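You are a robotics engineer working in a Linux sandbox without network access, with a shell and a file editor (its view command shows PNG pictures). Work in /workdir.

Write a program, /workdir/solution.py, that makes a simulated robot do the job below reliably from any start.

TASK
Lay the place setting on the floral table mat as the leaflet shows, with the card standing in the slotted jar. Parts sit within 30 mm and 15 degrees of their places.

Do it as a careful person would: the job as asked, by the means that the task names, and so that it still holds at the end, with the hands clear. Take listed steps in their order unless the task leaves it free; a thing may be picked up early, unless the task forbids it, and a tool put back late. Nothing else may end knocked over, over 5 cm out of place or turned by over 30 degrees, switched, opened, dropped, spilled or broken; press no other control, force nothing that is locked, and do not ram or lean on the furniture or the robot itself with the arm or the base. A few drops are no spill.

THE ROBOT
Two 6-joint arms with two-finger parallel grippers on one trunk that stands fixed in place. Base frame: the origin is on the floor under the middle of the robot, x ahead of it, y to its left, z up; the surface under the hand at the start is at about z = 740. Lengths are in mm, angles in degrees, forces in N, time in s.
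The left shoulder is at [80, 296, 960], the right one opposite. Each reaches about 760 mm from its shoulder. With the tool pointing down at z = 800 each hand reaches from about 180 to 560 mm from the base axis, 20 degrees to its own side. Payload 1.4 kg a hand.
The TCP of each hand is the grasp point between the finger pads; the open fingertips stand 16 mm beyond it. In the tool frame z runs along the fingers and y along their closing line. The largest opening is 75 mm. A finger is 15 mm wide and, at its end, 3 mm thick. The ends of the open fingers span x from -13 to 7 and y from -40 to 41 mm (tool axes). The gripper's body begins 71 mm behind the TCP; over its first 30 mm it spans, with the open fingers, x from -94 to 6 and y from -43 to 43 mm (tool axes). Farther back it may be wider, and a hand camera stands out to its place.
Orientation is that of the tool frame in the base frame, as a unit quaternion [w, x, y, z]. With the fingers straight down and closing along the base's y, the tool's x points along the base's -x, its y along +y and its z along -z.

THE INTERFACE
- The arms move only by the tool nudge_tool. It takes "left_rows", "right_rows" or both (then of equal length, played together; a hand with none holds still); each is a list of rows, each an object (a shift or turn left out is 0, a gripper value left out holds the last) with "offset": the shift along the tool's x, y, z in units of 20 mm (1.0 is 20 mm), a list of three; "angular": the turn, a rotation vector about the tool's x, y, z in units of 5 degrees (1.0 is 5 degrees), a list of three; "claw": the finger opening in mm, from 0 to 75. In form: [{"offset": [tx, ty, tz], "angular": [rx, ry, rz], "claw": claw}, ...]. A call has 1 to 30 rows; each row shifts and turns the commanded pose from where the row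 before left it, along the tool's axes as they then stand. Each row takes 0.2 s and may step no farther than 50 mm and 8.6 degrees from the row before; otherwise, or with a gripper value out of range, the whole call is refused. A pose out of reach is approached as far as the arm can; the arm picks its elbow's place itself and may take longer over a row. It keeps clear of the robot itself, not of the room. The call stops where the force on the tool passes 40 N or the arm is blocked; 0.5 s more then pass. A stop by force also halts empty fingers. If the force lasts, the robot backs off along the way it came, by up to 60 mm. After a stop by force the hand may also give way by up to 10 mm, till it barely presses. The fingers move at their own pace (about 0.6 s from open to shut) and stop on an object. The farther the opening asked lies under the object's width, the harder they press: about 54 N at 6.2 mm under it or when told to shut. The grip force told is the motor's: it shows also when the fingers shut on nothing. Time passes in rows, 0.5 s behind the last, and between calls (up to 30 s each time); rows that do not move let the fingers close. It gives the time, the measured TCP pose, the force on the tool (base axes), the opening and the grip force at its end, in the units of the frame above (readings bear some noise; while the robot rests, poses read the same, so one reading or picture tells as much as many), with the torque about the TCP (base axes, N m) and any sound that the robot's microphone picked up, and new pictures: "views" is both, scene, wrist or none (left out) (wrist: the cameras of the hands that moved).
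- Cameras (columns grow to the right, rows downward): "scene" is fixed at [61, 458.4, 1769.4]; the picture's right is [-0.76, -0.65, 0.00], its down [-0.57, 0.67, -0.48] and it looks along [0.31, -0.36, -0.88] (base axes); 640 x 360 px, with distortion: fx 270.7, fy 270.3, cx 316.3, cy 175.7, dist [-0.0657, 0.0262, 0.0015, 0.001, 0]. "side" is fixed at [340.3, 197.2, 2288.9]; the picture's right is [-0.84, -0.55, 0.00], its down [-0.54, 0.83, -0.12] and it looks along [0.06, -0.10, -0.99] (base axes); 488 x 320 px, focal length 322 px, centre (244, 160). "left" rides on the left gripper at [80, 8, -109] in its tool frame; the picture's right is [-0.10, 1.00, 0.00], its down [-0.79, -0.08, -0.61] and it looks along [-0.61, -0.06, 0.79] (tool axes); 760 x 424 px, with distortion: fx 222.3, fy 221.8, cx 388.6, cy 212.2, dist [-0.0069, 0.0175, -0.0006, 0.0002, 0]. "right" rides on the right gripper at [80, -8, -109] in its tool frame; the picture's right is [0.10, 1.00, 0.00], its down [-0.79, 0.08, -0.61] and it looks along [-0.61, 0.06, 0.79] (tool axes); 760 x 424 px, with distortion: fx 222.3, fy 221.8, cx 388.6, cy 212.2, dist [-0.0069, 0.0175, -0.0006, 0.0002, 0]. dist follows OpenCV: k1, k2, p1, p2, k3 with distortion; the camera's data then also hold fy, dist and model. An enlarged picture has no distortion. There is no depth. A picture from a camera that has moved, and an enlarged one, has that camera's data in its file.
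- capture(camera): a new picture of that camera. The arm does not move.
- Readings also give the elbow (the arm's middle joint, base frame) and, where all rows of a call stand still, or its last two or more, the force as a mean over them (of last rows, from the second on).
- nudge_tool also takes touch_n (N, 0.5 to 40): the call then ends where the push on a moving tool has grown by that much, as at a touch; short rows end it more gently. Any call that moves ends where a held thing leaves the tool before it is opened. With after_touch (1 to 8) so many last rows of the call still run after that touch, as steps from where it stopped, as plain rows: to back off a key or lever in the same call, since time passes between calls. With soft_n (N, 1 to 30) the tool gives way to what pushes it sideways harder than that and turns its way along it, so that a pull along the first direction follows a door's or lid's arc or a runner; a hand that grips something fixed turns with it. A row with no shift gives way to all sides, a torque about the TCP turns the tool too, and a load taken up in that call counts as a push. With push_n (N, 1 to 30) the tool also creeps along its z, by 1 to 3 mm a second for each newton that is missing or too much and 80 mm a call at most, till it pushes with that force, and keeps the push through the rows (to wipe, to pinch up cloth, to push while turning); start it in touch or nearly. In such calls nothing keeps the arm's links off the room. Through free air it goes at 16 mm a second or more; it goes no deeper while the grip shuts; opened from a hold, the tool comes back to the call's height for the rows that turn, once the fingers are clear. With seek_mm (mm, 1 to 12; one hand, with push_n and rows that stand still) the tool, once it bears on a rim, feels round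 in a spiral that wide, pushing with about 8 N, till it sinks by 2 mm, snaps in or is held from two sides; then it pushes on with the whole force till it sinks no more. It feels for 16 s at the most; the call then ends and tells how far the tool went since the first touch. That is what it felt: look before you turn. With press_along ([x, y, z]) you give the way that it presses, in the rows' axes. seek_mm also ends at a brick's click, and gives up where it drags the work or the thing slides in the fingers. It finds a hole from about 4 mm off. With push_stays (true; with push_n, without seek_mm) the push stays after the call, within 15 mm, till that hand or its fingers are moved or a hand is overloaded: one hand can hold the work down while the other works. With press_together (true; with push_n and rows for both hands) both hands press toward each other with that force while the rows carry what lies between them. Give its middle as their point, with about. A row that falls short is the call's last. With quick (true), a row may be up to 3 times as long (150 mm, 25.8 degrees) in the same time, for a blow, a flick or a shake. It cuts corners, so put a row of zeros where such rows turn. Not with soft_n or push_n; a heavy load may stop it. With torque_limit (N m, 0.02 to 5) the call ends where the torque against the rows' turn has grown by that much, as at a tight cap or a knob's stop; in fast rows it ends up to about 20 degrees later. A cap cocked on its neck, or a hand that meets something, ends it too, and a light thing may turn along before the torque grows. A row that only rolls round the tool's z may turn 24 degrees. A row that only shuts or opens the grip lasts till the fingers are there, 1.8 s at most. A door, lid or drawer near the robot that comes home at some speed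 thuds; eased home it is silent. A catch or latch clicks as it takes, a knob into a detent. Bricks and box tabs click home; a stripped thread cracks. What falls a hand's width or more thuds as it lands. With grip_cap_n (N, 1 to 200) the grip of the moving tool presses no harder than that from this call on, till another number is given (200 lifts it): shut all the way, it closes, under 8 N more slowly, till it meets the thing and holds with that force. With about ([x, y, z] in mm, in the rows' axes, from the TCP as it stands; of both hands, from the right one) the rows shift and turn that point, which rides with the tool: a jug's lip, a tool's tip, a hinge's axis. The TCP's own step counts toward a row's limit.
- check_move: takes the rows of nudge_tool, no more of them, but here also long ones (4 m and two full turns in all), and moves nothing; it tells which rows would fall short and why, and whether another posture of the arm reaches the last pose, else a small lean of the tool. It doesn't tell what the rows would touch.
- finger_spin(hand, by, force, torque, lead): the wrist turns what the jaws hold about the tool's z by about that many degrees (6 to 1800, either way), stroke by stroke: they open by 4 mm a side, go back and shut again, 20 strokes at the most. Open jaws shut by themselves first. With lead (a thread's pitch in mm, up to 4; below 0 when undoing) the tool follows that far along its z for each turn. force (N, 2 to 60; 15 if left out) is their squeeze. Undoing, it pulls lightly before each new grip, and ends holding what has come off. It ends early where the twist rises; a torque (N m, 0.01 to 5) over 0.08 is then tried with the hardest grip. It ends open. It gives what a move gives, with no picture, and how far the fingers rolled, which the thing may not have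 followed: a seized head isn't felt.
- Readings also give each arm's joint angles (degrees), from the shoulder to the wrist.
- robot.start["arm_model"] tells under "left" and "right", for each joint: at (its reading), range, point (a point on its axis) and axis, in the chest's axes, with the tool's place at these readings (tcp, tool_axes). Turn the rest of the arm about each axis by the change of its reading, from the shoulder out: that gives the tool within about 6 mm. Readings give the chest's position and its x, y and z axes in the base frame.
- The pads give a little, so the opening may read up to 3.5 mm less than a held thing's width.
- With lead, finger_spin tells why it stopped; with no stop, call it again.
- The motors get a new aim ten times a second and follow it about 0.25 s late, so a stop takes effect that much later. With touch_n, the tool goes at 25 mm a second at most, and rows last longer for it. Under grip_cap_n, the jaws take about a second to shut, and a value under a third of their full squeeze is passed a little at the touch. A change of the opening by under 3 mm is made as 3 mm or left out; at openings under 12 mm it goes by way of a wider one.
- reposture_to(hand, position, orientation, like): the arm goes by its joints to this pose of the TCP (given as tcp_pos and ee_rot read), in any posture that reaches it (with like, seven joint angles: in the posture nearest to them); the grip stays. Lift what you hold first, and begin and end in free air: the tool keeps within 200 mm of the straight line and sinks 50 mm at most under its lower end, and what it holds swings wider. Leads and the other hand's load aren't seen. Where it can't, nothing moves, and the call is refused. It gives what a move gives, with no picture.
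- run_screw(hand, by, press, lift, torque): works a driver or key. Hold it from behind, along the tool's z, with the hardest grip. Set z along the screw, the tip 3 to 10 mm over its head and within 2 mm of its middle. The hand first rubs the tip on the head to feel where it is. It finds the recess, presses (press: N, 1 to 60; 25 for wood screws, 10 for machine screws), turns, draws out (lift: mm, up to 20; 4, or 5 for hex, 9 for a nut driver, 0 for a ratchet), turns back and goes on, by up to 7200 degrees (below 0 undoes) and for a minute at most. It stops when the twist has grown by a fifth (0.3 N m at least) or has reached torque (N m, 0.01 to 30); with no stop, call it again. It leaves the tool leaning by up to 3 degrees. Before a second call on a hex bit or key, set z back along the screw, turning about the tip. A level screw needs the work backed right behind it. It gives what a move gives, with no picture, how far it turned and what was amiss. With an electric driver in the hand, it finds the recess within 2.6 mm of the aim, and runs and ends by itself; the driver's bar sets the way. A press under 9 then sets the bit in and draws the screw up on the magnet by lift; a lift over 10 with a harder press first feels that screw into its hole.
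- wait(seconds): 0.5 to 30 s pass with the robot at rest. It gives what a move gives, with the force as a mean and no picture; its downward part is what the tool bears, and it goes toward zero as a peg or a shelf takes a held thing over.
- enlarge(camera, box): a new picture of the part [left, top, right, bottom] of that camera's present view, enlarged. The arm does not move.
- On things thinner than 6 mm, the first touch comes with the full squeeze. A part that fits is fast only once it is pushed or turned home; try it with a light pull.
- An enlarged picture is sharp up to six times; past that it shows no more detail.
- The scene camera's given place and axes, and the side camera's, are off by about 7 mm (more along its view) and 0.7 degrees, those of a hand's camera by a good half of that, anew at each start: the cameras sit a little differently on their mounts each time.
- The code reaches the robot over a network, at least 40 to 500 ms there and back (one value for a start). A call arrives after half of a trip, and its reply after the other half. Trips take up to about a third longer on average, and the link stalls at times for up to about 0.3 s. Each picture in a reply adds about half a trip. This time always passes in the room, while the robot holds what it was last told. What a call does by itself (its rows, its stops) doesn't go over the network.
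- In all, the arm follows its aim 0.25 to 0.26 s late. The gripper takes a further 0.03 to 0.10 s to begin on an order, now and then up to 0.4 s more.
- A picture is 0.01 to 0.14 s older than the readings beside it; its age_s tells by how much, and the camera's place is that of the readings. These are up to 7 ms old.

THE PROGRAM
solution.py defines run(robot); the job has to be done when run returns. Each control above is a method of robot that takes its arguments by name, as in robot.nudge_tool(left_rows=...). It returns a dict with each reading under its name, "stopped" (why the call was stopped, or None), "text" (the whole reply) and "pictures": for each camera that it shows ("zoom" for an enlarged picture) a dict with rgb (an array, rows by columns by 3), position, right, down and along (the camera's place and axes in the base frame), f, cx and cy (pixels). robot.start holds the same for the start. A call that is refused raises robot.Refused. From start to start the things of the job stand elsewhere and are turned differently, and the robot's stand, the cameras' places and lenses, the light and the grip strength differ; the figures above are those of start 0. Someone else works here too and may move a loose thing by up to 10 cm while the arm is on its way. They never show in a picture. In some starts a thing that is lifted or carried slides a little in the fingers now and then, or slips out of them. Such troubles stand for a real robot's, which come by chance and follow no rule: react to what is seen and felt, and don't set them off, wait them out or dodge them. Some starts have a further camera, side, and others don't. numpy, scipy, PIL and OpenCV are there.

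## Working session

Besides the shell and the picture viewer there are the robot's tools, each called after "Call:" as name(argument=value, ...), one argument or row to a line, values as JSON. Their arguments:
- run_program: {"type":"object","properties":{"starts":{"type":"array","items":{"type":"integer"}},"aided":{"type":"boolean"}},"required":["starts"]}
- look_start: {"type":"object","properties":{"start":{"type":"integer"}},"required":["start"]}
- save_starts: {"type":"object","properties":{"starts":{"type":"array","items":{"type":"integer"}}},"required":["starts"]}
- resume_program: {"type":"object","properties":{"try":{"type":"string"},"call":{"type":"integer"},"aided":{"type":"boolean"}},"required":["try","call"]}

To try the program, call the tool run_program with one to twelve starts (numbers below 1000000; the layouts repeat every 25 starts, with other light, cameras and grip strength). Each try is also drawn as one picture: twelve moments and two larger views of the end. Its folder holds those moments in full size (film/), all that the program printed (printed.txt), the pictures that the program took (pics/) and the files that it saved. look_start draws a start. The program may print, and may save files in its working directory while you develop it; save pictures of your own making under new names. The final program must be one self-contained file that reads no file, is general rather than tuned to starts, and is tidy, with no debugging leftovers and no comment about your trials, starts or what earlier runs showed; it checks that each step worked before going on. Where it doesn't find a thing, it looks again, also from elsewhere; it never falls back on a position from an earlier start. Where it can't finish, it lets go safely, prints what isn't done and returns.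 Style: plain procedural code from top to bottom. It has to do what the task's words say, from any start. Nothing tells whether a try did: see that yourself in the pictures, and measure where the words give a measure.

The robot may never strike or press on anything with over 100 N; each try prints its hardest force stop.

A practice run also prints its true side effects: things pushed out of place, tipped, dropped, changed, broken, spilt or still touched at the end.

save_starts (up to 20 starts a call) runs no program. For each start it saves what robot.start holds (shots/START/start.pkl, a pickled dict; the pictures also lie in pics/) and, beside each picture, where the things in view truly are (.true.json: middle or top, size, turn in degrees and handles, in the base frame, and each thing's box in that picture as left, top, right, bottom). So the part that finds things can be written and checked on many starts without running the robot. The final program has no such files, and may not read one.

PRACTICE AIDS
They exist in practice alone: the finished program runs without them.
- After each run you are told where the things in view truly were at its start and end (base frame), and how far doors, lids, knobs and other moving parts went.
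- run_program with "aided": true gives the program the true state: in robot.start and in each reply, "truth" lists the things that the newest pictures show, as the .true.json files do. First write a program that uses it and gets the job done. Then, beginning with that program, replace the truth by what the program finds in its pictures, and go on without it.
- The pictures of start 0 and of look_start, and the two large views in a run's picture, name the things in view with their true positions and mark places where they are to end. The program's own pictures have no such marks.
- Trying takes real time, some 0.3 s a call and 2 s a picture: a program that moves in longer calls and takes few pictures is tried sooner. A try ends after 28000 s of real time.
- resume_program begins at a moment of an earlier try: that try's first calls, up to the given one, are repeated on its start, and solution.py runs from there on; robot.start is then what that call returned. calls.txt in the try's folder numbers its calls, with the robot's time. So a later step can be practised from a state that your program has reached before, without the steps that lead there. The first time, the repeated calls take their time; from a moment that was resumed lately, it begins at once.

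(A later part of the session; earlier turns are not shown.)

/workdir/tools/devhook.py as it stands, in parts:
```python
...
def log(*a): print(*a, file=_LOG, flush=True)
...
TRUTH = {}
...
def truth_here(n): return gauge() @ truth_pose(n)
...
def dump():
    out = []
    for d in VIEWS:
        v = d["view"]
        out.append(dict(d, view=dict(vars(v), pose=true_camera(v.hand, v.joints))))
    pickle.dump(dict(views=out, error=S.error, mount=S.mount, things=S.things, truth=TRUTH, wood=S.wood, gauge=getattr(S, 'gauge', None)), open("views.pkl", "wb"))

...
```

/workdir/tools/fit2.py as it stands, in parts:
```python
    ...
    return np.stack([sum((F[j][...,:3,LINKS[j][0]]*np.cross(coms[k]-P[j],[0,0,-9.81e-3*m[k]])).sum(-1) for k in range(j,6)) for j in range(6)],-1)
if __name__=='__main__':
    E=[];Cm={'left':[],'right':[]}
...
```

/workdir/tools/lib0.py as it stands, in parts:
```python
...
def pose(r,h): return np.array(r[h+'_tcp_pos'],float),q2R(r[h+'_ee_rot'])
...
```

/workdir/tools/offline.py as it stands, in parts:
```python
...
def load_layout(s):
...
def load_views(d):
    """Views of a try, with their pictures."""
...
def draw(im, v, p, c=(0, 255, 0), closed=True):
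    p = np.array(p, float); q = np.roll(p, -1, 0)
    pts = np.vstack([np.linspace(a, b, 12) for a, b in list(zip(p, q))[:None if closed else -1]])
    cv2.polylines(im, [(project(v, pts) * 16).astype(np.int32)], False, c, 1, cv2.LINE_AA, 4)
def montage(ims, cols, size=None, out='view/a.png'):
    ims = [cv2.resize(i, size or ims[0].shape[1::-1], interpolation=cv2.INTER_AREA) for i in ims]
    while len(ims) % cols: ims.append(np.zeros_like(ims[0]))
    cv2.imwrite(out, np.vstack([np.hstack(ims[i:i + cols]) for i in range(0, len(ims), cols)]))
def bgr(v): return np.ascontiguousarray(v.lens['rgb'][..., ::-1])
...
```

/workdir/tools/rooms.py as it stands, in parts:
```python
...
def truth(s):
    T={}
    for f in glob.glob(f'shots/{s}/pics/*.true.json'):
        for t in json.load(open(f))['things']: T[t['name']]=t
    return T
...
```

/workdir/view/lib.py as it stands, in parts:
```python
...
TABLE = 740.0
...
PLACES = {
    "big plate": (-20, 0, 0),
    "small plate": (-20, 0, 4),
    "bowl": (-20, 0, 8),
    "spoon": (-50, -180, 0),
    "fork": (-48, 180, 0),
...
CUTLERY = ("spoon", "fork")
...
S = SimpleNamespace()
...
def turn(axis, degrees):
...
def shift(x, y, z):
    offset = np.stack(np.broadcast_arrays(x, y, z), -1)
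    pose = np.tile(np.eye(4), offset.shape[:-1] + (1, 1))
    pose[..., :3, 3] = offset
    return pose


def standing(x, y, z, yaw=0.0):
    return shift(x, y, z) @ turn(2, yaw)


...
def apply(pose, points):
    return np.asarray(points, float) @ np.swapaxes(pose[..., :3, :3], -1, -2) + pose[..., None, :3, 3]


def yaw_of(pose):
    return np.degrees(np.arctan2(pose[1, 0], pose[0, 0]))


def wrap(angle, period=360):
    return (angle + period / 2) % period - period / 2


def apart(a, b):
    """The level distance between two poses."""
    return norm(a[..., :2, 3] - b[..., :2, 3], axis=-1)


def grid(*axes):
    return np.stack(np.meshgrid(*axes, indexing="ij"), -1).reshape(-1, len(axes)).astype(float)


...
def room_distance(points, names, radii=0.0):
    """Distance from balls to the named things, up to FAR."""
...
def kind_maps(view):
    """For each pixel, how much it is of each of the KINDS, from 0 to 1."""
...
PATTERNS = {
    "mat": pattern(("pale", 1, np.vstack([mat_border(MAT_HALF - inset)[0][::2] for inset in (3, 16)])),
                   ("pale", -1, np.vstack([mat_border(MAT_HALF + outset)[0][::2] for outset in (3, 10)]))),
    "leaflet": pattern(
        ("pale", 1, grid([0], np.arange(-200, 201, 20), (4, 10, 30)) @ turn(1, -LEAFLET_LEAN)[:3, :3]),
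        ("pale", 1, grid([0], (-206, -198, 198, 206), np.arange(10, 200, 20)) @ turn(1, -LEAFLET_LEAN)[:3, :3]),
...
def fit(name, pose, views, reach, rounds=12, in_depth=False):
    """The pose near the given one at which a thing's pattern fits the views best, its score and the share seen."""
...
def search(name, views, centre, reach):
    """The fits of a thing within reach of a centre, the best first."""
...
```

```bash
cd /workdir; awk '/^#222 /{f=1} /^#246 /{f=0} f' runs/022_start67/log.txt | cut -c1-250; grep -h "left the tool\|slip\|leaves\|thud" runs/02[0-2]_*/log.txt | cut -c1-260 | head -20
```

```text
#222 t658 l n16 [388.6 427.4 845.4] miss [ 1.5  0.4 -0.2] q [ 14.  36.  91.  59. -17.  -6.] F [0.5, 0.0, -0.8] op 29.5 0.0   
#223 enlarge {'camera': 'left', 'box': [100, 42, 453, 239]}
search @223 fork v2 0.73 seen1.0 [408 397 741 -90] err[-2  2  2] yaw0 next[0.42] (3s)
plan_move @223 fork        l c   5 last q[ 10  39 108  39  -1 100]->[-21  34 116  36   0 -21] mis0 at[-10.   0.  16.] out0 (8s)
#224 t674 l n19 [409.8 406.4 802.4] miss [ 0.9 -0.5  0.9] q [ 10.  33. 106.  47.  -1. 100.] F [0.7, -0.8, -0.2] op 29.5 0.1   
#225 enlarge {'camera': 'left', 'box': [108, 0, 611, 280]}
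glance @225 fork 0.72 seen1.0 moved[ 4. -1.] [412 396 740 -90] err[2 1 0] yaw0 (0s)
#226 t676 l n1 [410.6 404.9 801.1] miss [-1.9 -1.  -0.5] q [  9.  33. 105.  48.  -1. 100.] F [-1.2, 0.2, 1.0] op 29.5 0.2   
#227 t678 l n6 [413.4 404.9 758. ] miss [ 0.9 -1.   1.5] q [  9.  39. 108.  39.  -1. 100.] F [-0.1, -0.6, 3.5] op 29.5 0.1   
#228 t679 l n5 [415.3 405.7 758.2] miss [ 2.8 -0.2  9.6] q [  9.  40. 107.  39.  -1. 100.] F [-1.3, -1.6, 8.2] op 20.5 0.2   
#229 t680 l n1 [415.2 405.4 758.2] miss [ 2.7 -0.5  9.6] q [  9.  39. 107.  39.  -1. 100.] F [-2.5, 0.1, 9.4] op 11.5 53.7   
take @229 fork True width 11.5 (0s)
#230 t686 l n30 [349.8 256.2 809.8] miss [30.1 78.  23.2] q [-11.  28. 112.  46.  -0.  19.] F [2.5, -1.3, 1.0] op 0.0 40.8  stopped in row 26 (left hand): the held thing left the tool; the commanded pose is now the measured one 
#231 reposture_to {'hand': 'left', 'position': [340.2621053131492, 261.66732320776055, 810.4544482523381], 'like': [10.9, 28.1, 0.0, 111.6, 46.2, 90.3, -19.4], 'orientation': [-0.05209238026404065, 0.26190937732463265, 0.9636852078168479, -0.00082596
carry @231 FAILED (0s)
#232 t688 l n1 [349.8 256.5 810. ] miss [0.  0.2 0.2] q [-11.  28. 112.  46.  -0.  19.] F [1.4, -0.2, 0.9] op 30.0 0.0   
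#233 t690 l n7 [348.5 256.7 855.6] miss [-1.1  0.4  0.8] q [-11.  23. 108.  56.  -0.  19.] F [-0.7, 0.0, -1.6] op 30.0 0.0   
#234 t694 l n15 [332.8 200.9 912.7] miss [-0.8  0.4  0.9] q [-36.  19. 104.  72. -17.  68.] F [-0.5, 0.4, 0.3] op 30.0 0.1   
#235 enlarge {'camera': 'left', 'box': [298, 57, 518, 180]}
#236 t698 l n10 [438.3 263.  877.1] miss [-0.3 -0.2  1.5] q [ -7.   9. 126.  23.  12.  99.] F [1.3, -0.2, -0.2] op 30.0 0.1   
#237 enlarge {'camera': 'left', 'box': [0, 93, 378, 304]}
search @237 fork v2 0.73 seen1.0 [353 255 740 -33] err[  0  -1 -13] yaw0 tilt179 next[0.53] (3s)
#238 enlarge {'camera': 'left', 'box': [9, 63, 525, 350]}
glance @238 mat 0.62 seen0.4 moved[0. 2.] [377   0 745   0] err[0 2 0] yaw0 (0s)
plan_move @238 fork        l c   2 last q[-11  33 118  33   0  23]->[-21  34 116  36   0 -21] mis0 at[-10.   0.  16.] out0 (11s)
#239 t717 l n15 [341.3 261.2 803.7] miss [-1.8  0.2 -0.5] q [-10.  26. 116.  43.   1.  23.] F [-0.1, -0.2, -1.0] op 30.0 0.2   
#240 t718 l n2 [341.7 260.8 803.9] miss [-1.3 -0.1 -0.3] q [-11.  26. 116.  43.   0.  23.] F [-0.7, -0.6, 0.9] op 30.0 0.0   
#241 enlarge {'camera': 'left', 'box': [113, 0, 617, 281]}
glance @241 fork 0.73 seen1.0 moved[-0.  2.] [353 257 743 -33] err[  0   1 -11] yaw1 tilt179 (0s)
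#242 t719 l n1 [342.4 262.8 803.3] miss [-0.5 -0.1 -0.8] q [-10.  26. 116.  42.  -0.  23.] F [0.8, -1.0, 0.3] op 30.0 0.0   
#243 t721 l n6 [344.4 261.2 758.8] miss [ 0.4 -0.9 -0.3] q [-10.  33. 118.  33.   0.  22.] F [0.1, -0.1, 0.6] op 30.0 0.1   
#244 t722 l n3 [343.7 261.9 757.8] miss [-0.3 -0.2  4. ] q [-10.  34. 118.  33.   0.  22.] F [-1.2, 1.3, 5.8] op 20.0 0.0   
#245 t723 l n1 [343.9 262.  757.9] miss [-0.2 -0.1  4.1] q [-10.  33. 118.  33.   0.  23.] F [0.2, -0.5, 5.8] op 11.5 52.7   
take @245 fork True width 11.5 (0s)
#182 t576 l n1 [689.9 475.8 774.9] miss [16.2  5.6 23.5] q [  20.   80.   32.   38.    5. -103.] F [0.6, 0.1, -0.2] op 0.0 38.9  stopped in row 1 (left hand): the held thing left the tool; the commanded pose is now the measured one 
#175 t485 l n30 [531.5 472.2 809. ] miss [77.9 41.7 25.5] q [ 11.  47.  83.  27. -35. -39.] F [-1.3, 0.6, -0.2] op 0.0 34.5  stopped in row 25 (left hand): the held thing left the tool; the commanded pose is now the measured one 
#175 t531 l n22 [424.  454.8 810.6] miss [18.8  0.5 27.2] q [ 11.  37. 101.  42. -14.  74.] F [0.2, -0.9, -0.1] op 0.0 41.1  stopped in row 18 (left hand): the held thing left the tool; the commanded pose is now the measured one 
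#230 t686 l n30 [349.8 256.2 809.8] miss [30.1 78.  23.2] q [-11.  28. 112.  46.  -0.  19.] F [2.5, -1.3, 1.0] op 0.0 40.8  stopped in row 26 (left hand): the held thing left the tool; the commanded pose is now the measured one 
```

```bash
cd /workdir; cat > /tmp/a.py <<'E'
exec(open('/workdir/tools/offline.py').read())
V,D=load_views('runs/022_start67')
sel=[v for v in V if v.tag in ('fork','glance fork') and 215<v.call<260]
print([(v.call,v.tag,v.truth['fork']['tilt']) for v in sel])
montage([bgr(v) for v in sel[:9]],3,(532,297))
print(sel[-1].truth['fork'], sel[0].truth['fork'], sel[0].truth['spoon'])
E
python3 /tmp/a.py
```

```text
[(221, 'fork', 0), (223, 'fork', 0), (225, 'glance fork', 0), (235, 'fork', 179), (237, 'fork', 179), (241, 'glance fork', 179), (251, 'fork', 180), (253, 'fork', 180)]
{'name': 'bamboo fork', 'centre': [317.0, 180.0, 751.0], 'size': [26.0, 195.0, 13.0], 'yaw': 90.0, 'tilt': 180, 'foot_top_z': [745.0, 758.0]} {'name': 'bamboo fork', 'centre': [398.0, 397.0, 746.0], 'size': [26.0, 195.0, 13.0], 'yaw': -180.0, 'tilt': 0, 'foot_top_z': [740.0, 753.0]} {'name': 'bamboo spoon', 'centre': [322.0, -181.0, 751.0], 'size': [40.0, 193.0, 13.0], 'yaw': -91.0, 'tilt': 0, 'foot_top_z': [745.0, 758.0]}
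```

View /workdir/view/a.png

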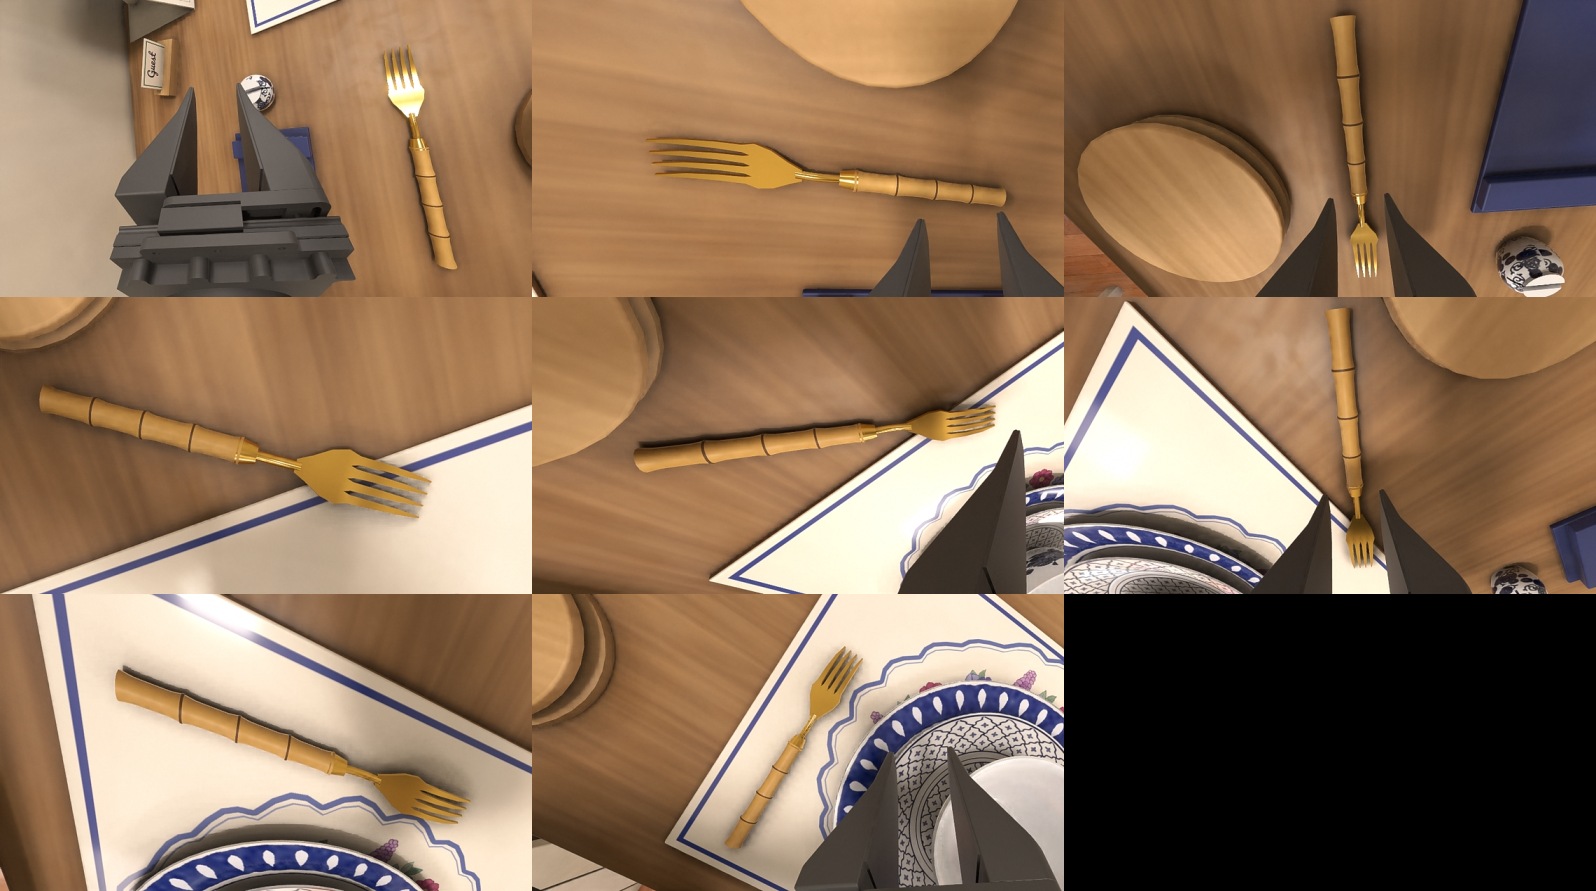

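```bash
cd /workdir; for f in $(grep -l "left the tool" runs/*/log.txt); do echo $f; grep -B4 "left the tool" $f | cut -c1-170; done; grep -c . runs/022_start41/log.txt; grep "^take" runs/022_start41/log.txt
```

```text
runs/019_start2/log.txt
#88 t154 l n6 [634.7 474.2 762.2] miss [ 0.9  0.4 14.2] q [ 23.  73.  44.  39.   7. -74.] F [0.9, 1.2, 4.1] op 20.3 1.0   
#89 t155 l n1 [637.4 473.8 761.4] miss [ 3.6  0.1 13.5] q [ 23.  73.  44.  38.   7. -74.] F [0.5, 0.5, 1.4] op 12.2 50.5   
take @89 spoon True width 12.2 (0s)
TRIAL 5 press 11 lean 24.0 tilt -0.0 straight True True 12.2
#90 t157 l n6 [636.4 473.9 780.6] miss [ 2.6  0.2 -3.3] q [ 23.  73.  40.  43.   7. -74.] F [-0.2, -1.0, -0.3] op 0.0 37.2  stopped in row 6 (left hand): the held thing l
runs/020_start39/log.txt
glance @178 fork 0.66 seen0.4 moved[-1.  3.] [675 529 740  95] err[0 2 0] yaw-1 (0s)
#179 t570 l n1 [652.7 467.1 798.7] miss [-1.6  0.6 -1.2] q [  21.   67.   49.   39.    4. -102.] F [4.4, 2.0, -1.2] op 29.7 0.1   
#180 t572 l n6 [671.  472.4 767.2] miss [-2.7  2.2  7.8] q [  21.   79.   34.   43.    4. -103.] F [-5.4, -2.4, 1.6] op 29.7 0.3   
#181 t574 l n4 [680.  472.8 765.4] miss [ 6.3  2.6 14. ] q [  20.   80.   34.   40.    4. -103.] F [-1.6, -1.6, 3.4] op 19.7 0.5   
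#182 t576 l n1 [689.9 475.8 774.9] miss [16.2  5.6 23.5] q [  20.   80.   32.   38.    5. -103.] F [0.6, 0.1, -0.2] op 0.0 38.9  stopped in row 1 (left hand): the held th
runs/020_start40/log.txt
#172 t476 l n6 [670.2 534.4 760.6] miss [-0.1 -1.3  2.2] q [20. 79. 36. 25.  1. 13.] F [-4.9, -1.7, 2.0] op 30.4 0.2   
#173 t478 l n5 [672.6 535.6 759.6] miss [ 2.2 -0.1  9.2] q [20. 79. 35. 24.  1. 13.] F [-3.2, -1.2, 1.9] op 20.6 0.1   
#174 t479 l n1 [675.1 536.3 759.7] miss [4.7 0.7 9.3] q [20. 79. 37. 22.  1. 13.] F [-0.1, -0.4, 1.7] op 11.7 50.0   
take @174 fork True width 11.7 (0s)
#175 t485 l n30 [531.5 472.2 809. ] miss [77.9 41.7 25.5] q [ 11.  47.  83.  27. -35. -39.] F [-1.3, 0.6, -0.2] op 0.0 34.5  stopped in row 25 (left hand): the held thing
runs/022_start67/log.txt
#172 t524 l n6 [586.9 458.9 777.8] miss [ 0.1 -1.5 -0.7] q [  9.  68.  50.  57. -10. 101.] F [-2.8, -0.2, 0.3] op 30.0 0.0   
#173 t526 l n1 [588.9 459.3 778. ] miss [ 2.1 -1.1 -0.6] q [  9.  68.  49.  58. -10. 101.] F [-0.5, -0.5, 0.4] op 20.0 0.1   
#174 t527 l n1 [588.9 459.4 778. ] miss [ 2.1 -1.  -0.6] q [  9.  68.  49.  58. -10. 101.] F [0.0, -0.4, 0.7] op 11.8 52.8   
take @174 spoon True width 11.8 (0s)
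#175 t531 l n22 [424.  454.8 810.6] miss [18.8  0.5 27.2] q [ 11.  37. 101.  42. -14.  74.] F [0.2, -0.9, -0.1] op 0.0 41.1  stopped in row 18 (left hand): the held thing
--
#227 t678 l n6 [413.4 404.9 758. ] miss [ 0.9 -1.   1.5] q [  9.  39. 108.  39.  -1. 100.] F [-0.1, -0.6, 3.5] op 29.5 0.1   
#228 t679 l n5 [415.3 405.7 758.2] miss [ 2.8 -0.2  9.6] q [  9.  40. 107.  39.  -1. 100.] F [-1.3, -1.6, 8.2] op 20.5 0.2   
#229 t680 l n1 [415.2 405.4 758.2] miss [ 2.7 -0.5  9.6] q [  9.  39. 107.  39.  -1. 100.] F [-2.5, 0.1, 9.4] op 11.5 53.7   
take @229 fork True width 11.5 (0s)
#230 t686 l n30 [349.8 256.2 809.8] miss [30.1 78.  23.2] q [-11.  28. 112.  46.  -0.  19.] F [2.5, -1.3, 1.0] op 0.0 40.8  stopped in row 26 (left hand): the held thing 
451
take @49 big plate True width 3.2 (0s)
take @70 small plate True width 4.1 (0s)
take @92 bowl True width 6.6 (0s)
take @124 spoon False width 29.9 (0s)
take @145 spoon False width 29.9 (0s)
take @165 spoon False width 29.9 (0s)
take @179 spoon True width 11.6 (0s)
take @194 spoon True width 11.6 (0s)
take @219 fork True width 11.6 (0s)
take @240 glass True width 59.3 (0s)
take @264 jar True width 44.4 (0s)
take @284 card True width 0.5 (0s)
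```

```bash
cd /workdir; cat > /tmp/a.py <<'E'
exec(open('/workdir/tools/offline.py').read())
def resting(pose, names, com=0):
    along = np.arange(-94.0, 85, 6)
    level = standing(*pose[:2, 3], TABLE, yaw_of(pose))
    columns = apply(level, grid(along, (-3, 3), np.arange(30))).reshape(len(along), -1, 3)
    tops = np.where(room_distance(columns, names) < 0.5, columns[..., 2], TABLE).max(1) - TABLE
    back, front = along < com, along > com
    slopes = (tops[front] - tops[back, None]) / (along[front] - along[back, None])
    heights = tops[back, None] + slopes * (com - along[back, None])
    best = heights.argmax()
    return level @ shift(0, 0, heights.flat[best]-com*slopes.flat[best]) @ turn(1, -np.degrees(np.arctan(slopes.flat[best])))
for s in range(25):
    load_layout(s)
    for n in CUTLERY:
        t=TRUTH[n]; o=CUTLERY[n=='spoon']
        r=[resting(S.things[n], [x for x in names if x in S.things]) for names in (['mat','rest','block'],['mat','rest','block',o])]
        f=lambda p:(round(p[2,3]+6.5),round(np.degrees(np.arcsin(p[2,0]))))
        ok=abs(f(r[0])[0]-t['centre'][2])<3 and abs(abs(f(r[0])[1])-t['tilt'])<3
        if not ok or f(r[0])!=f(r[1]): print(s,n,t['centre'],t['tilt'],t['foot_top_z'],f(r[0]),f(r[1]),'rest' in S.things, ok)
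E
python3 /tmp/a.py
```

```text
7 fork [570.0, 475.0, 764.0] 2 [756.0, 772.0] (761, -5) (761, -5) True False
10 spoon [601.0, 576.0, 760.0] 15 [732.0, 787.0] (761, -10) (761, -10) True False
13 spoon [524.0, 337.0, 764.0] 3 [756.0, 772.0] (764, 0) (764, 0) True False
14 spoon [532.0, 549.0, 764.0] 2 [754.0, 773.0] (762, -5) (762, -5) True False
15 fork [636.0, 523.0, 750.0] 2 [740.0, 760.0] (753, 4) (753, 4) True False
16 fork [482.0, 346.0, 764.0] 2 [753.0, 774.0] (762, -5) (762, -5) True False
20 spoon [586.0, 592.0, 751.0] 10 [736.0, 766.0] (753, -4) (753, -4) True False
24 spoon [715.0, 383.0, 749.0] 2 [739.0, 759.0] (746, 0) (746, 0) False False
```

```bash
cd /workdir; cat > tools/groups.py <<'E'
"""Groups of stored views that were taken together."""
exec(open('/workdir/tools/offline.py').read())
def groups(run, tags):
    V, D = load_views(run)
    S.wood, S.gauge = D['wood'], D['gauge']
    out = []
    for v in V:
        if v.tag not in tags: out.append(None); continue
        g = out[-1] if out else None
        if g and g[0].tag == v.tag and (v.tag == 'sweep' or np.allclose(g[0].things[v.tag], v.things[v.tag])) and v.call - g[-1].call < 8 and (len(g) < 2 or v.tag == 'sweep'): g.append(v)
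        else: out.append([v])
    for g in out:
        if g and len(g) > 1:
            S.things = dict(g[0].things); TRUTH.clear(); TRUTH.update(g[-1].truth)
            yield g
            for v in g: vars(v).pop('maps', None)
E
cat > /tmp/a.py <<'E'
exec(open('/workdir/tools/groups.py').read())
R=[]
for run in sorted(glob.glob('runs/02[012]_*'))[int(sys.argv[1])::2]:
    if not os.path.exists(run+'/views.pkl'): continue
    for g in groups(run, CUTLERY):
        n=g[0].tag
        if n not in TRUTH: continue
        T=truth_here(n)
        if apart(T,S.things[n])>40: continue
        f=search(n,g,S.things[n][:2,3],50)
        if not f: continue
        o=CUTLERY[n=='spoon']
        rival=fit(o,f[0].pose,g,2,6,True).score
        R.append(dict(run=run,call=g[0].call,name=n,pose=f[0].pose,score=f[0].score,rival=rival,T=T,truth=TRUTH[n],things=dict(S.things)))
pickle.dump(R,open(f'/tmp/cut{sys.argv[1]}.pkl','wb'))
E
(python3 /tmp/a.py 0 & python3 /tmp/a.py 1; wait) 2>&1 | tail; cat > /tmp/b.py <<'E'
exec(open('/workdir/tools/offline.py').read())
R=pickle.load(open('/tmp/cut0.pkl','rb'))+pickle.load(open('/tmp/cut1.pkl','rb'))
print(len(R))
dz=np.array([r['pose'][2,3]-r['T'][2,3] for r in R]); dp=np.array([abs(np.degrees(np.arcsin(r['pose'][2,0])))-r['truth']['tilt']%179 for r in R])
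print('dz',np.percentile(dz,[0,5,25,50,75,95,100]),'dp',np.percentile(dp,[0,5,25,50,75,95,100]))
np.set_printoptions(precision=2)
for n in CUTLERY: print(n,np.percentile([r['score'] for r in R if r['name']==n],[0,5,25,50,100]),np.percentile([r['score']-r['rival'] for r in R if r['name']==n],[0,5,25,50,100]))
E
python3 /tmp/b.py
```

```text
131
dz [-26.2  -6.6  -1.4   1.4   3.6  10.3  17.9] dp [-9.6 -1.9  0.4  1.1  1.7  3.2  5.2]
spoon [0.51 0.71 0.77 0.79 0.9 ] [0.11 0.15 0.23 0.26 0.33]
fork [0.46 0.6  0.67 0.75 0.85] [0.08 0.11 0.15 0.17 0.21]
```

```bash
cd /workdir; cat > /tmp/b.py <<'E'
exec(open('/workdir/tools/offline.py').read())
R=pickle.load(open('/tmp/cut0.pkl','rb'))+pickle.load(open('/tmp/cut1.pkl','rb'))
def resting(pose, names):
    along = np.arange(-94.0, 85, 6)
    level = standing(*pose[:2, 3], TABLE, yaw_of(pose))
    columns = apply(level, grid(along, (-3, 3), np.arange(30))).reshape(len(along), -1, 3)
    tops = np.where(room_distance(columns, names) < 0.5, columns[..., 2], TABLE).max(1) - TABLE
    back, front = along < 0, along > 0
    slopes = (tops[front] - tops[back, None]) / (along[front] - along[back, None])
    heights = tops[back, None] - slopes * along[back, None]
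    best = heights.argmax()
    return level @ shift(0, 0, heights.flat[best]) @ turn(1, -np.degrees(np.arctan(slopes.flat[best])))
E=[]
for r in R:
    S.things=r['things']; n=r['name']; o=CUTLERY[n=='spoon']
    c=[resting(r['pose'],[x for x in names if x in S.things]) for names in (['mat','rest','block'],['mat','rest','block',o])]
    pit=lambda p: np.degrees(np.arcsin(p[2,0]))
    z=r['truth']['centre'][2]-6.2
    e=c[0][2,3]-z; ep=abs(pit(c[0]))-r['truth']['tilt']%179
    E.append((e,ep))
    if abs(e)>2 or abs(ep)>2.5 or abs(c[1][2,3]-c[0][2,3])>1: print(r['run'][5:],r['call'],n,'true',round(z),r['truth']['tilt'],'fit',r['pose'][2,3].round(),pit(r['pose']).round(),'rest',[(p[2,3].round().item(),pit(p).round().item()) for p in c])
print(np.percentile(E,[0,5,50,95,100],axis=0))
E
python3 /tmp/b.py
```

```text
020_start40 66 fork true 744 2 fit 745.0 1.0 rest [(747.0, 4.0), (747.0, 4.0)]
020_start40 164 fork true 744 2 fit 744.0 0.0 rest [(747.0, 4.0), (747.0, 4.0)]
020_start40 180 fork true 759 10 fit 757.0 6.0 rest [(757.0, 6.0), (757.0, 6.0)]
020_start40 184 fork true 759 10 fit 756.0 7.0 rest [(757.0, 6.0), (757.0, 6.0)]
022_start70 70 spoon true 745 10 fit 748.0 -4.0 rest [(747.0, -5.0), (747.0, -5.0)]
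022_start70 146 spoon true 745 10 fit 748.0 -0.0 rest [(747.0, -5.0), (759.0, 1.0)]
022_start70 349 spoon true 745 0 fit 745.0 1.0 rest [(745.0, 0.0), (758.0, 0.0)]
020_start39 62 spoon true 758 2 fit 760.0 -2.0 rest [(755.0, -5.0), (755.0, -5.0)]
020_start39 133 spoon true 758 2 fit 763.0 -2.0 rest [(755.0, -5.0), (755.0, -5.0)]
022_start41 36 fork true 758 2 fit 743.0 -4.0 rest [(755.0, -5.0), (755.0, -5.0)]
022_start41 210 fork true 758 2 fit 758.0 -4.0 rest [(755.0, -5.0), (755.0, -5.0)]
022_start67 235 fork true 741 179 fit 740.0 1.0 rest [(743.0, 2.0), (743.0, 2.0)]
022_start73 72 fork true 744 2 fit 751.0 0.0 rest [(746.0, 4.0), (746.0, 4.0)]
022_start73 163 fork true 744 2 fit 744.0 2.0 rest [(746.0, 4.0), (746.0, 4.0)]
022_start73 171 fork true 744 2 fit 751.0 0.0 rest [(746.0, 4.0), (746.0, 4.0)]
[[-2.8 -5.2]
 [ 0.2 -0.5]
 [ 0.2  0. ]
 [ 1.9  1.8]
 [ 2.8  3.3]]
```

```bash
cd /workdir; cat > /tmp/a.py <<'E'
exec(open('/workdir/tools/groups.py').read())
P0=PATTERNS['card']; P1=PATTERNS['slotted card']
def mix(a,b,w): return SimpleNamespace(points=np.vstack([a.points,b.points]),kinds=np.r_[a.kinds,b.kinds],weights=np.r_[a.weights*(1-w),b.weights*w])
var={'cur':P0,'slot':P1,'mix':mix(P0,P1,.5)}
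R=[]
for run in sorted(glob.glob('runs/02[012]_*'))[int(sys.argv[1])::2]:
    if not os.path.exists(run+'/views.pkl'): continue
    k=0
    for g in groups(run, ['card']):
        if 'card' not in TRUTH or TRUTH['card']['tilt']>8 or TRUTH['card']['centre'][2]>790: continue
        T=truth_here('card')
        if apart(T,S.things['card'])>30: continue
        k+=1
        if k>12: break
        row=[]
        for name,p in var.items():
            PATTERNS['card']=p
            f=search('card',g,S.things['card'][:2,3],50)
            d=inv(T)@f[0].pose if f else None
            row.append((f[0].score,d[0,3],d[1,3],wrap(yaw_of(d),180),f[1].score if len(f)>1 else 0) if f else (0,99,99,99,0))
        R.append((run,g[0].call,row))
pickle.dump(R,open(f'/tmp/card{sys.argv[1]}.pkl','wb'))
E
(python3 /tmp/a.py 0 & python3 /tmp/a.py 1; wait) 2>&1 | tail; python3 - <<'E'
import pickle,numpy as np
np.set_printoptions(precision=2,suppress=True,linewidth=200)
R=pickle.load(open('/tmp/card0.pkl','rb'))+pickle.load(open('/tmp/card1.pkl','rb'))
A=np.array([r[2] for r in R]); print(A.shape)
for i in range(A.shape[1]): print(i,'score',np.percentile(A[:,i,0],[0,10,50]),'x',np.percentile(abs(A[:,i,1]),[50,90,100]),'y',np.percentile(abs(A[:,i,2]),[50,90,100]),'yaw',np.percentile(abs(A[:,i,3]),[50,90,100]),'next',np.percentile(A[:,i,4],[50,90,100]))
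for r,a in zip(R,A):
    if (abs(a[:,1:4])>7).any(): print(r[0],r[1],a[:,:4].round(1).tolist())
E
```

```text
(44, 3, 5)
0 score [0.38 0.48 0.69] x [ 1.13  4.72 17.52] y [ 1.33  3.2  16.09] yaw [0.64 2.16 4.49] next [0.22 0.27 0.4 ]
1 score [0.26 0.34 0.47] x [ 1.77  5.84 18.05] y [ 1.04  3.81 50.66] yaw [ 0.7   3.78 29.34] next [0.2  0.29 0.34]
2 score [0.28 0.39 0.55] x [ 1.52  4.29 16.07] y [ 1.11  3.22 12.92] yaw [0.59 2.76 3.48] next [0.   0.21 0.27]
runs/022_start72 71 [[0.5, -4.7, -1.6, 0.8], [0.3, 12.5, 50.5, -28.5], [0.4, -7.2, -1.7, 0.4]]
runs/022_start72 157 [[0.4, 17.5, 16.1, -0.4], [0.3, 13.8, 49.2, -29.3], [0.3, 16.1, 12.9, 3.3]]
runs/022_start72 251 [[0.4, 2.9, 0.4, 0.4], [0.3, 18.1, 50.7, -28.5], [0.3, 1.0, 0.4, 0.5]]
runs/022_start67 343 [[0.7, 10.2, -3.2, 3.5], [0.4, 10.8, -1.8, 0.1], [0.5, 11.0, -1.5, 0.4]]
```

```bash
cd /workdir; cat > /tmp/a.py <<'E'
exec(open('/workdir/tools/groups.py').read())
ims=[]
for g in groups('runs/022_start72',['card']):
    if g[0].call in (71,157,251):
        for v in g:
            im=bgr(v); draw(im,v,apply(truth_here('card'),[(0,-40,0),(0,40,0),(0,40,55),(0,-40,55)])); ims.append(im)
            ims.append(cv2.cvtColor((kind_maps(v)[...,4]*255).astype(np.uint8),cv2.COLOR_GRAY2BGR))
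montage(ims,4,(400,223))
E
python3 /tmp/a.py
```

```text
(no output)
```

View /workdir/view/a.png

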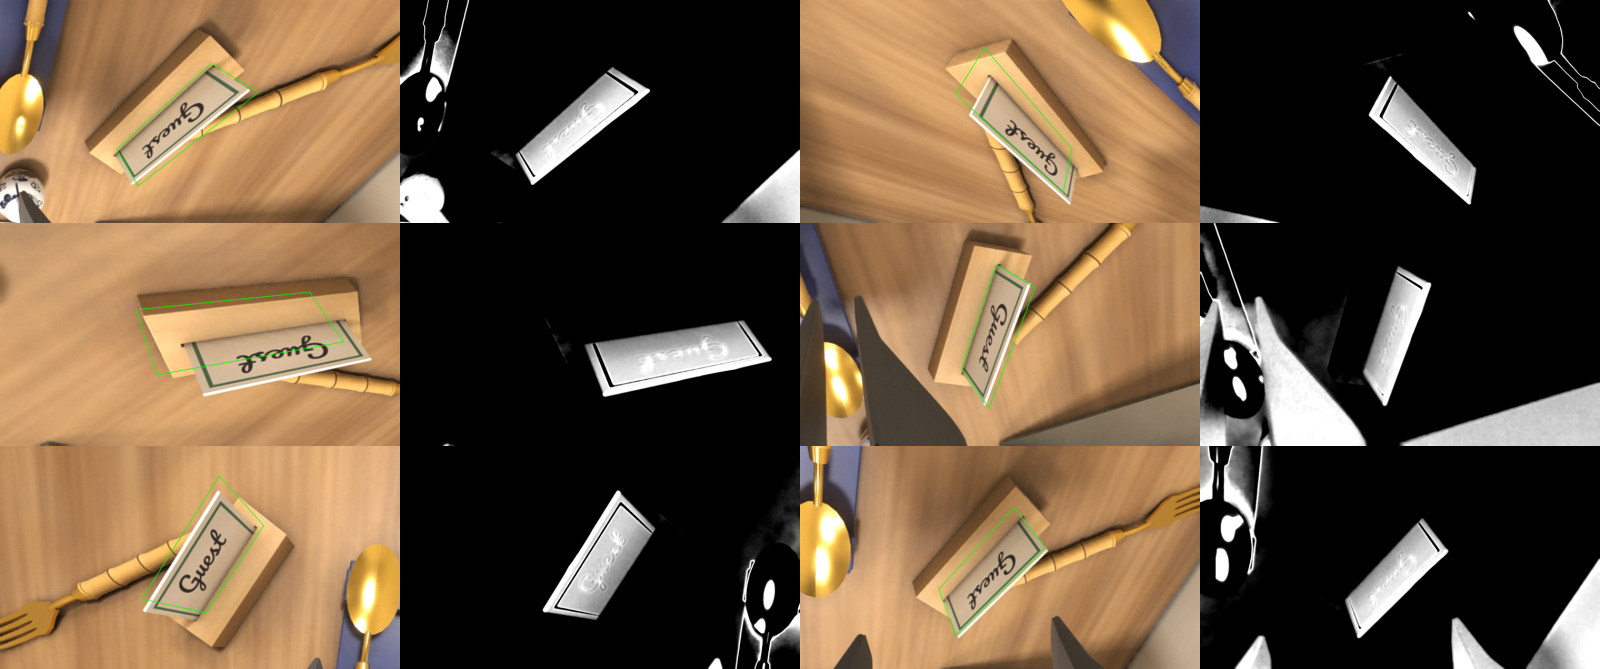

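```bash
cd /workdir; cat > tools/viewerr.py <<'E'
"""Per close view: how far the thing appears from where it truly is."""
exec(open('/workdir/tools/groups.py').read())
def view_errors(run):
    V, D = load_views(run); S.wood, S.gauge = D['wood'], D['gauge']; out = []
    calls = {int(l.split()[0][1:]): l.strip() for l in open(run + '/log.txt') if l[0] == '#'}
    for v in V:
        n = (v.tag or '').replace('glance ', '')
        if n not in PLACES or n not in v.truth or v.truth[n]['tilt'] > 1: continue
        S.things = dict(v.things); TRUTH.clear(); TRUTH.update(v.truth); T = truth_here(n)
        if n == 'card' and T[2, 3] > 760: continue
        f = max((fit(n, T, [v], r) for r in (3, 10)), key=lambda f: f.score); vars(v).pop('maps', None)
        if f.score < 0.5 or f.seen < .6: continue
        c = PATTERNS[n].points.mean(0); a, b = apply(T, [c])[0], apply(f.pose, [c])[0]
        ray = (a - v.pose[:3, 3]) / norm(a - v.pose[:3, 3]); d = b - a; d -= ray * (d @ ray)
        out.append(dict(run=run, call=v.call, name=n, tag=v.tag, hand=v.hand, joints=v.joints, true=a, seen=b, miss=d, pose=v.pose, age=v.lens.get('age_s'), before=calls.get(v.call - 1, ''), error=D['error'], mount=D['mount']))
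    return out
if __name__ == '__main__':
    for run in sys.argv[1:]: pickle.dump(view_errors(run), open(run + '/viewerr.pkl', 'wb'))
E
ls -d runs/022_* runs/020_* | xargs -P2 -n4 python3 tools/viewerr.py; python3 - <<'E'
import pickle,glob,numpy as np
np.set_printoptions(precision=1,suppress=True,linewidth=220)
for f in sorted(glob.glob('/workdir/runs/*/viewerr.pkl')):
    R=pickle.load(open(f,'rb')); m=[np.linalg.norm(r['miss']) for r in R]
    print(f[14:25],len(R),np.percentile(m,[50,90,100]))
R=pickle.load(open('/workdir/runs/022_start72/viewerr.pkl','rb'))
for r in sorted(R,key=lambda r:-np.linalg.norm(r['miss']))[:16]: print(r['call'],r['tag'],r['miss'],r['joints'].round(),r['age'],r['before'][:75])
E
head -4 runs/022_start72/log.txt | cut -c1-10; grep -v '^#' runs/022_start72/log.txt | head -4
```

```text
020_start27 45 [2.2 3.4 7.5]
020_start28 45 [1.9 4.4 7.6]
020_start29 45 [2.5 4.6 5.3]
020_start39 44 [2.  3.9 5.4]
020_start40 39 [1.5 2.1 3.8]
#1 t3 l n9
#2 t7 r n1
#3 t14 l n
#4 capture
calibration 28.862602576 [0.38, 0.2, 0.16, 0.2, 0.26, 0.17, 0.46, 0.14, 0.13, 0.17, 0.22, 0.3, 0.21, 0.19, 0.18, 0.28]
left [-0.2  0.3  0.4  5.3 -0.7  3.3  2.4 -0.2 -1.4  0.3 -0.8 -0.  -2.3  3.1 -1.4 -0.4 -0.2  0.   0.   0.   0.2  0.7]
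right [ 0.2  0.5 -0.6  3.6 -0.4 -3.4 -2.4  0.2 -3.1 -0.2 -0.9  0.   5.9  3.5 -2.6 -0.5  0.2 -0.   0.   0.   0.1  1. ]
gauge [-14.5  -3.3   0.    0.    0.    0.4]Traceback (most recent call last):
  File "<stdin>", line 5, in <module>
    return _quantile_unchecked(
        a, q, axis, out, overwrite_input, method, keepdims, weights)
    return _ureduce(a,
                    func=_quantile_ureduce_func,
    ...<5 lines>...
                    overwrite_input=overwrite_input,
                    method=method)
    r = func(a, **kwargs)
    result = _quantile(arr,
                       quantiles=q,
    ...<2 lines>...
                       out=out,
                       weights=wgt)
    slices_having_nans = np.isnan(arr[-1, ...])
                                  ~~~^^^^^^^^^
IndexError: index -1 is out of bounds for axis 0 with size 0
```

```bash
cd /workdir; python3 - <<'E'
import pickle,glob,numpy as np
np.set_printoptions(precision=1,suppress=True,linewidth=220)
for f in sorted(glob.glob('/workdir/runs/*/viewerr.pkl')):
    R=pickle.load(open(f,'rb')); m=[np.linalg.norm(r['miss']) for r in R]
    if m: print(f[14:25],len(R),np.percentile(m,[50,90,100]))
R=pickle.load(open('/workdir/runs/022_start72/viewerr.pkl','rb'))
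for r in sorted(R,key=lambda r:-np.linalg.norm(r['miss']))[:16]: print(r['call'],r['tag'],r['miss'],r['joints'].round(),r['age'],r['before'][:85])
E
```

```text
020_start27 45 [2.2 3.4 7.5]
020_start28 45 [1.9 4.4 7.6]
020_start29 45 [2.5 4.6 5.3]
020_start39 44 [2.  3.9 5.4]
020_start40 39 [1.5 2.1 3.8]
020_start43 40 [2.5 5.4 8.5]
020_start44 42 [1.5 3.3 5.9]
022_start41 61 [2.2 4.2 8.9]
022_start51 60 [1.8 2.7 3.8]
022_start67 83 [ 2.2  5.2 11.8]
022_start70 60 [1.8 3.1 4.7]
022_start71 40 [1.9 4.5 8.3]
022_start72 137 [ 3.6  9.5 21. ]
022_start73 41 [1.8 3.5 5.6]
157 card [17.2  7.1  9.7] [  0.  59.  31.  54. -30.  17.] 0.028 #156 t500 l n14 [623.4 401.4 951.2] miss [-2.1  0.8 -2.6] q [  0.  59.  31.  54. -30.
423 card [17.3  4.7 10.5] [  0.  59.  31.  53. -30.  18.] 0.04 #422 t1574 l n19 [624.4 401.6 951.2] miss [-1.1  1.  -2.6] q [  1.  59.  31.  53. -30
439 card [16.5  7.3  9.5] [  1.  59.  32.  54. -30.  18.] 0.023 #438 t1628 l n20 [619.8 402.4 946.5] miss [-5.8  1.8 -7.3] q [  1.  59.  33.  54. -30
482 card [-12.7   7.1 -11.4] [-11.  60.  56.  23. -58.  36.] 0.048 #481 t1760 l n9 [627.7 344.8 901. ] miss [  0.4  -2.  -13.1] q [-11.  60.  56.  23. -
294 card [14.2  4.3  8.5] [  0.  58.  33.  52. -31.  17.] 0.052 #293 t1163 l n1 [623.6 400.1 949.3] miss [-1.9 -0.5 -4.5] q [  0.  58.  33.  52. -31.
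77 spoon [11.2  8.3  2.6] [ 14.  68.  32.  71.  10. -76.] 0.048 #76 t269 l n19 [580.5 352.  837.6] miss [ 7.9  1.8 -5. ] q [ 13.  69.  31.  71.  10. 
155 spoon [13.3 -1.9 -3.3] [-17.  74.  32.  45. -48.  73.] 0.044 #154 t492 l n29 [660.2 276.5 877.7] miss [ 1.1 -0.5 -9.5] q [-17.  74.  31.  45. -47.
610 fork [8.1 5.6 5.5] [   5.   66.   40.    8.    3. -110.] 0.034 #609 t2112 l n9 [790.2 317.7 940.2] miss [ -3.4  -1.8 -12.8] q [   5.   67.   39.    
73 card [5.9 7.5 5.9] [  7.  56.  37.  73. -22. -49.] 0.029 #72 t248 l n23 [547.4 389.4 912.7] miss [1.6 0.3 0.6] q [  7.  56.  37.  73. -22. -49
633 fork [8.9 3.  4.7] [   5.   66.   40.    7.    3. -110.] 0.024 #632 t2209 l n22 [792.7 317.4 947.5] miss [-1.  -2.1 -5.5] q [   5.   67.   38.    8.
635 fork [6.5 7.2 3.3] [  18.   71.   40.    7.   25. -106.] 0.045 #634 t2212 l n8 [761.  414.6 909.4] miss [ 1.1 -0.4  2.7] q [  18.   71.   38.    8. 
122 small plate [-8.1  5.1 -2.7] [ -25.   25.  107.   46.   35. -112.] 0.029 #121 t401 l n18 [327.7  33.7 882.1] miss [-0.   0.4 -1.2] q [ -25.   25.  107.   46. 
340 fork [8.2 1.4 5.1] [ -1.  65.  38.  18. -21.  60.] 0.055 #339 t1324 l n14 [733.2 384.7 927.1] miss [ -1.7   1.7 -12.9] q [ -1.  65.  38.  18. 
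612 fork [6.  6.9 3.1] [  18.   71.   40.    7.   25. -106.] 0.041 #611 t2115 l n8 [759.2 416.3 906. ] miss [-0.7  1.3 -0.7] q [  18.   71.   40.    7. 
75 spoon [7.9 4.6 2.4] [  4.  64.  38.  64. -33.  14.] 0.041 #74 t263 l n13 [552.1 434.3 873.5] miss [-1.2 -0.5 -3.5] q [  4.  64.  38.  64. -33. 
214 fork [8.  1.2 4.8] [ -1.  64.  38.  18. -21.  60.] 0.035 #213 t734 l n25 [735.2 384.4 939.1] miss [ 0.2  1.5 -0.9] q [ -1.  64.  37.  18. -21.
```

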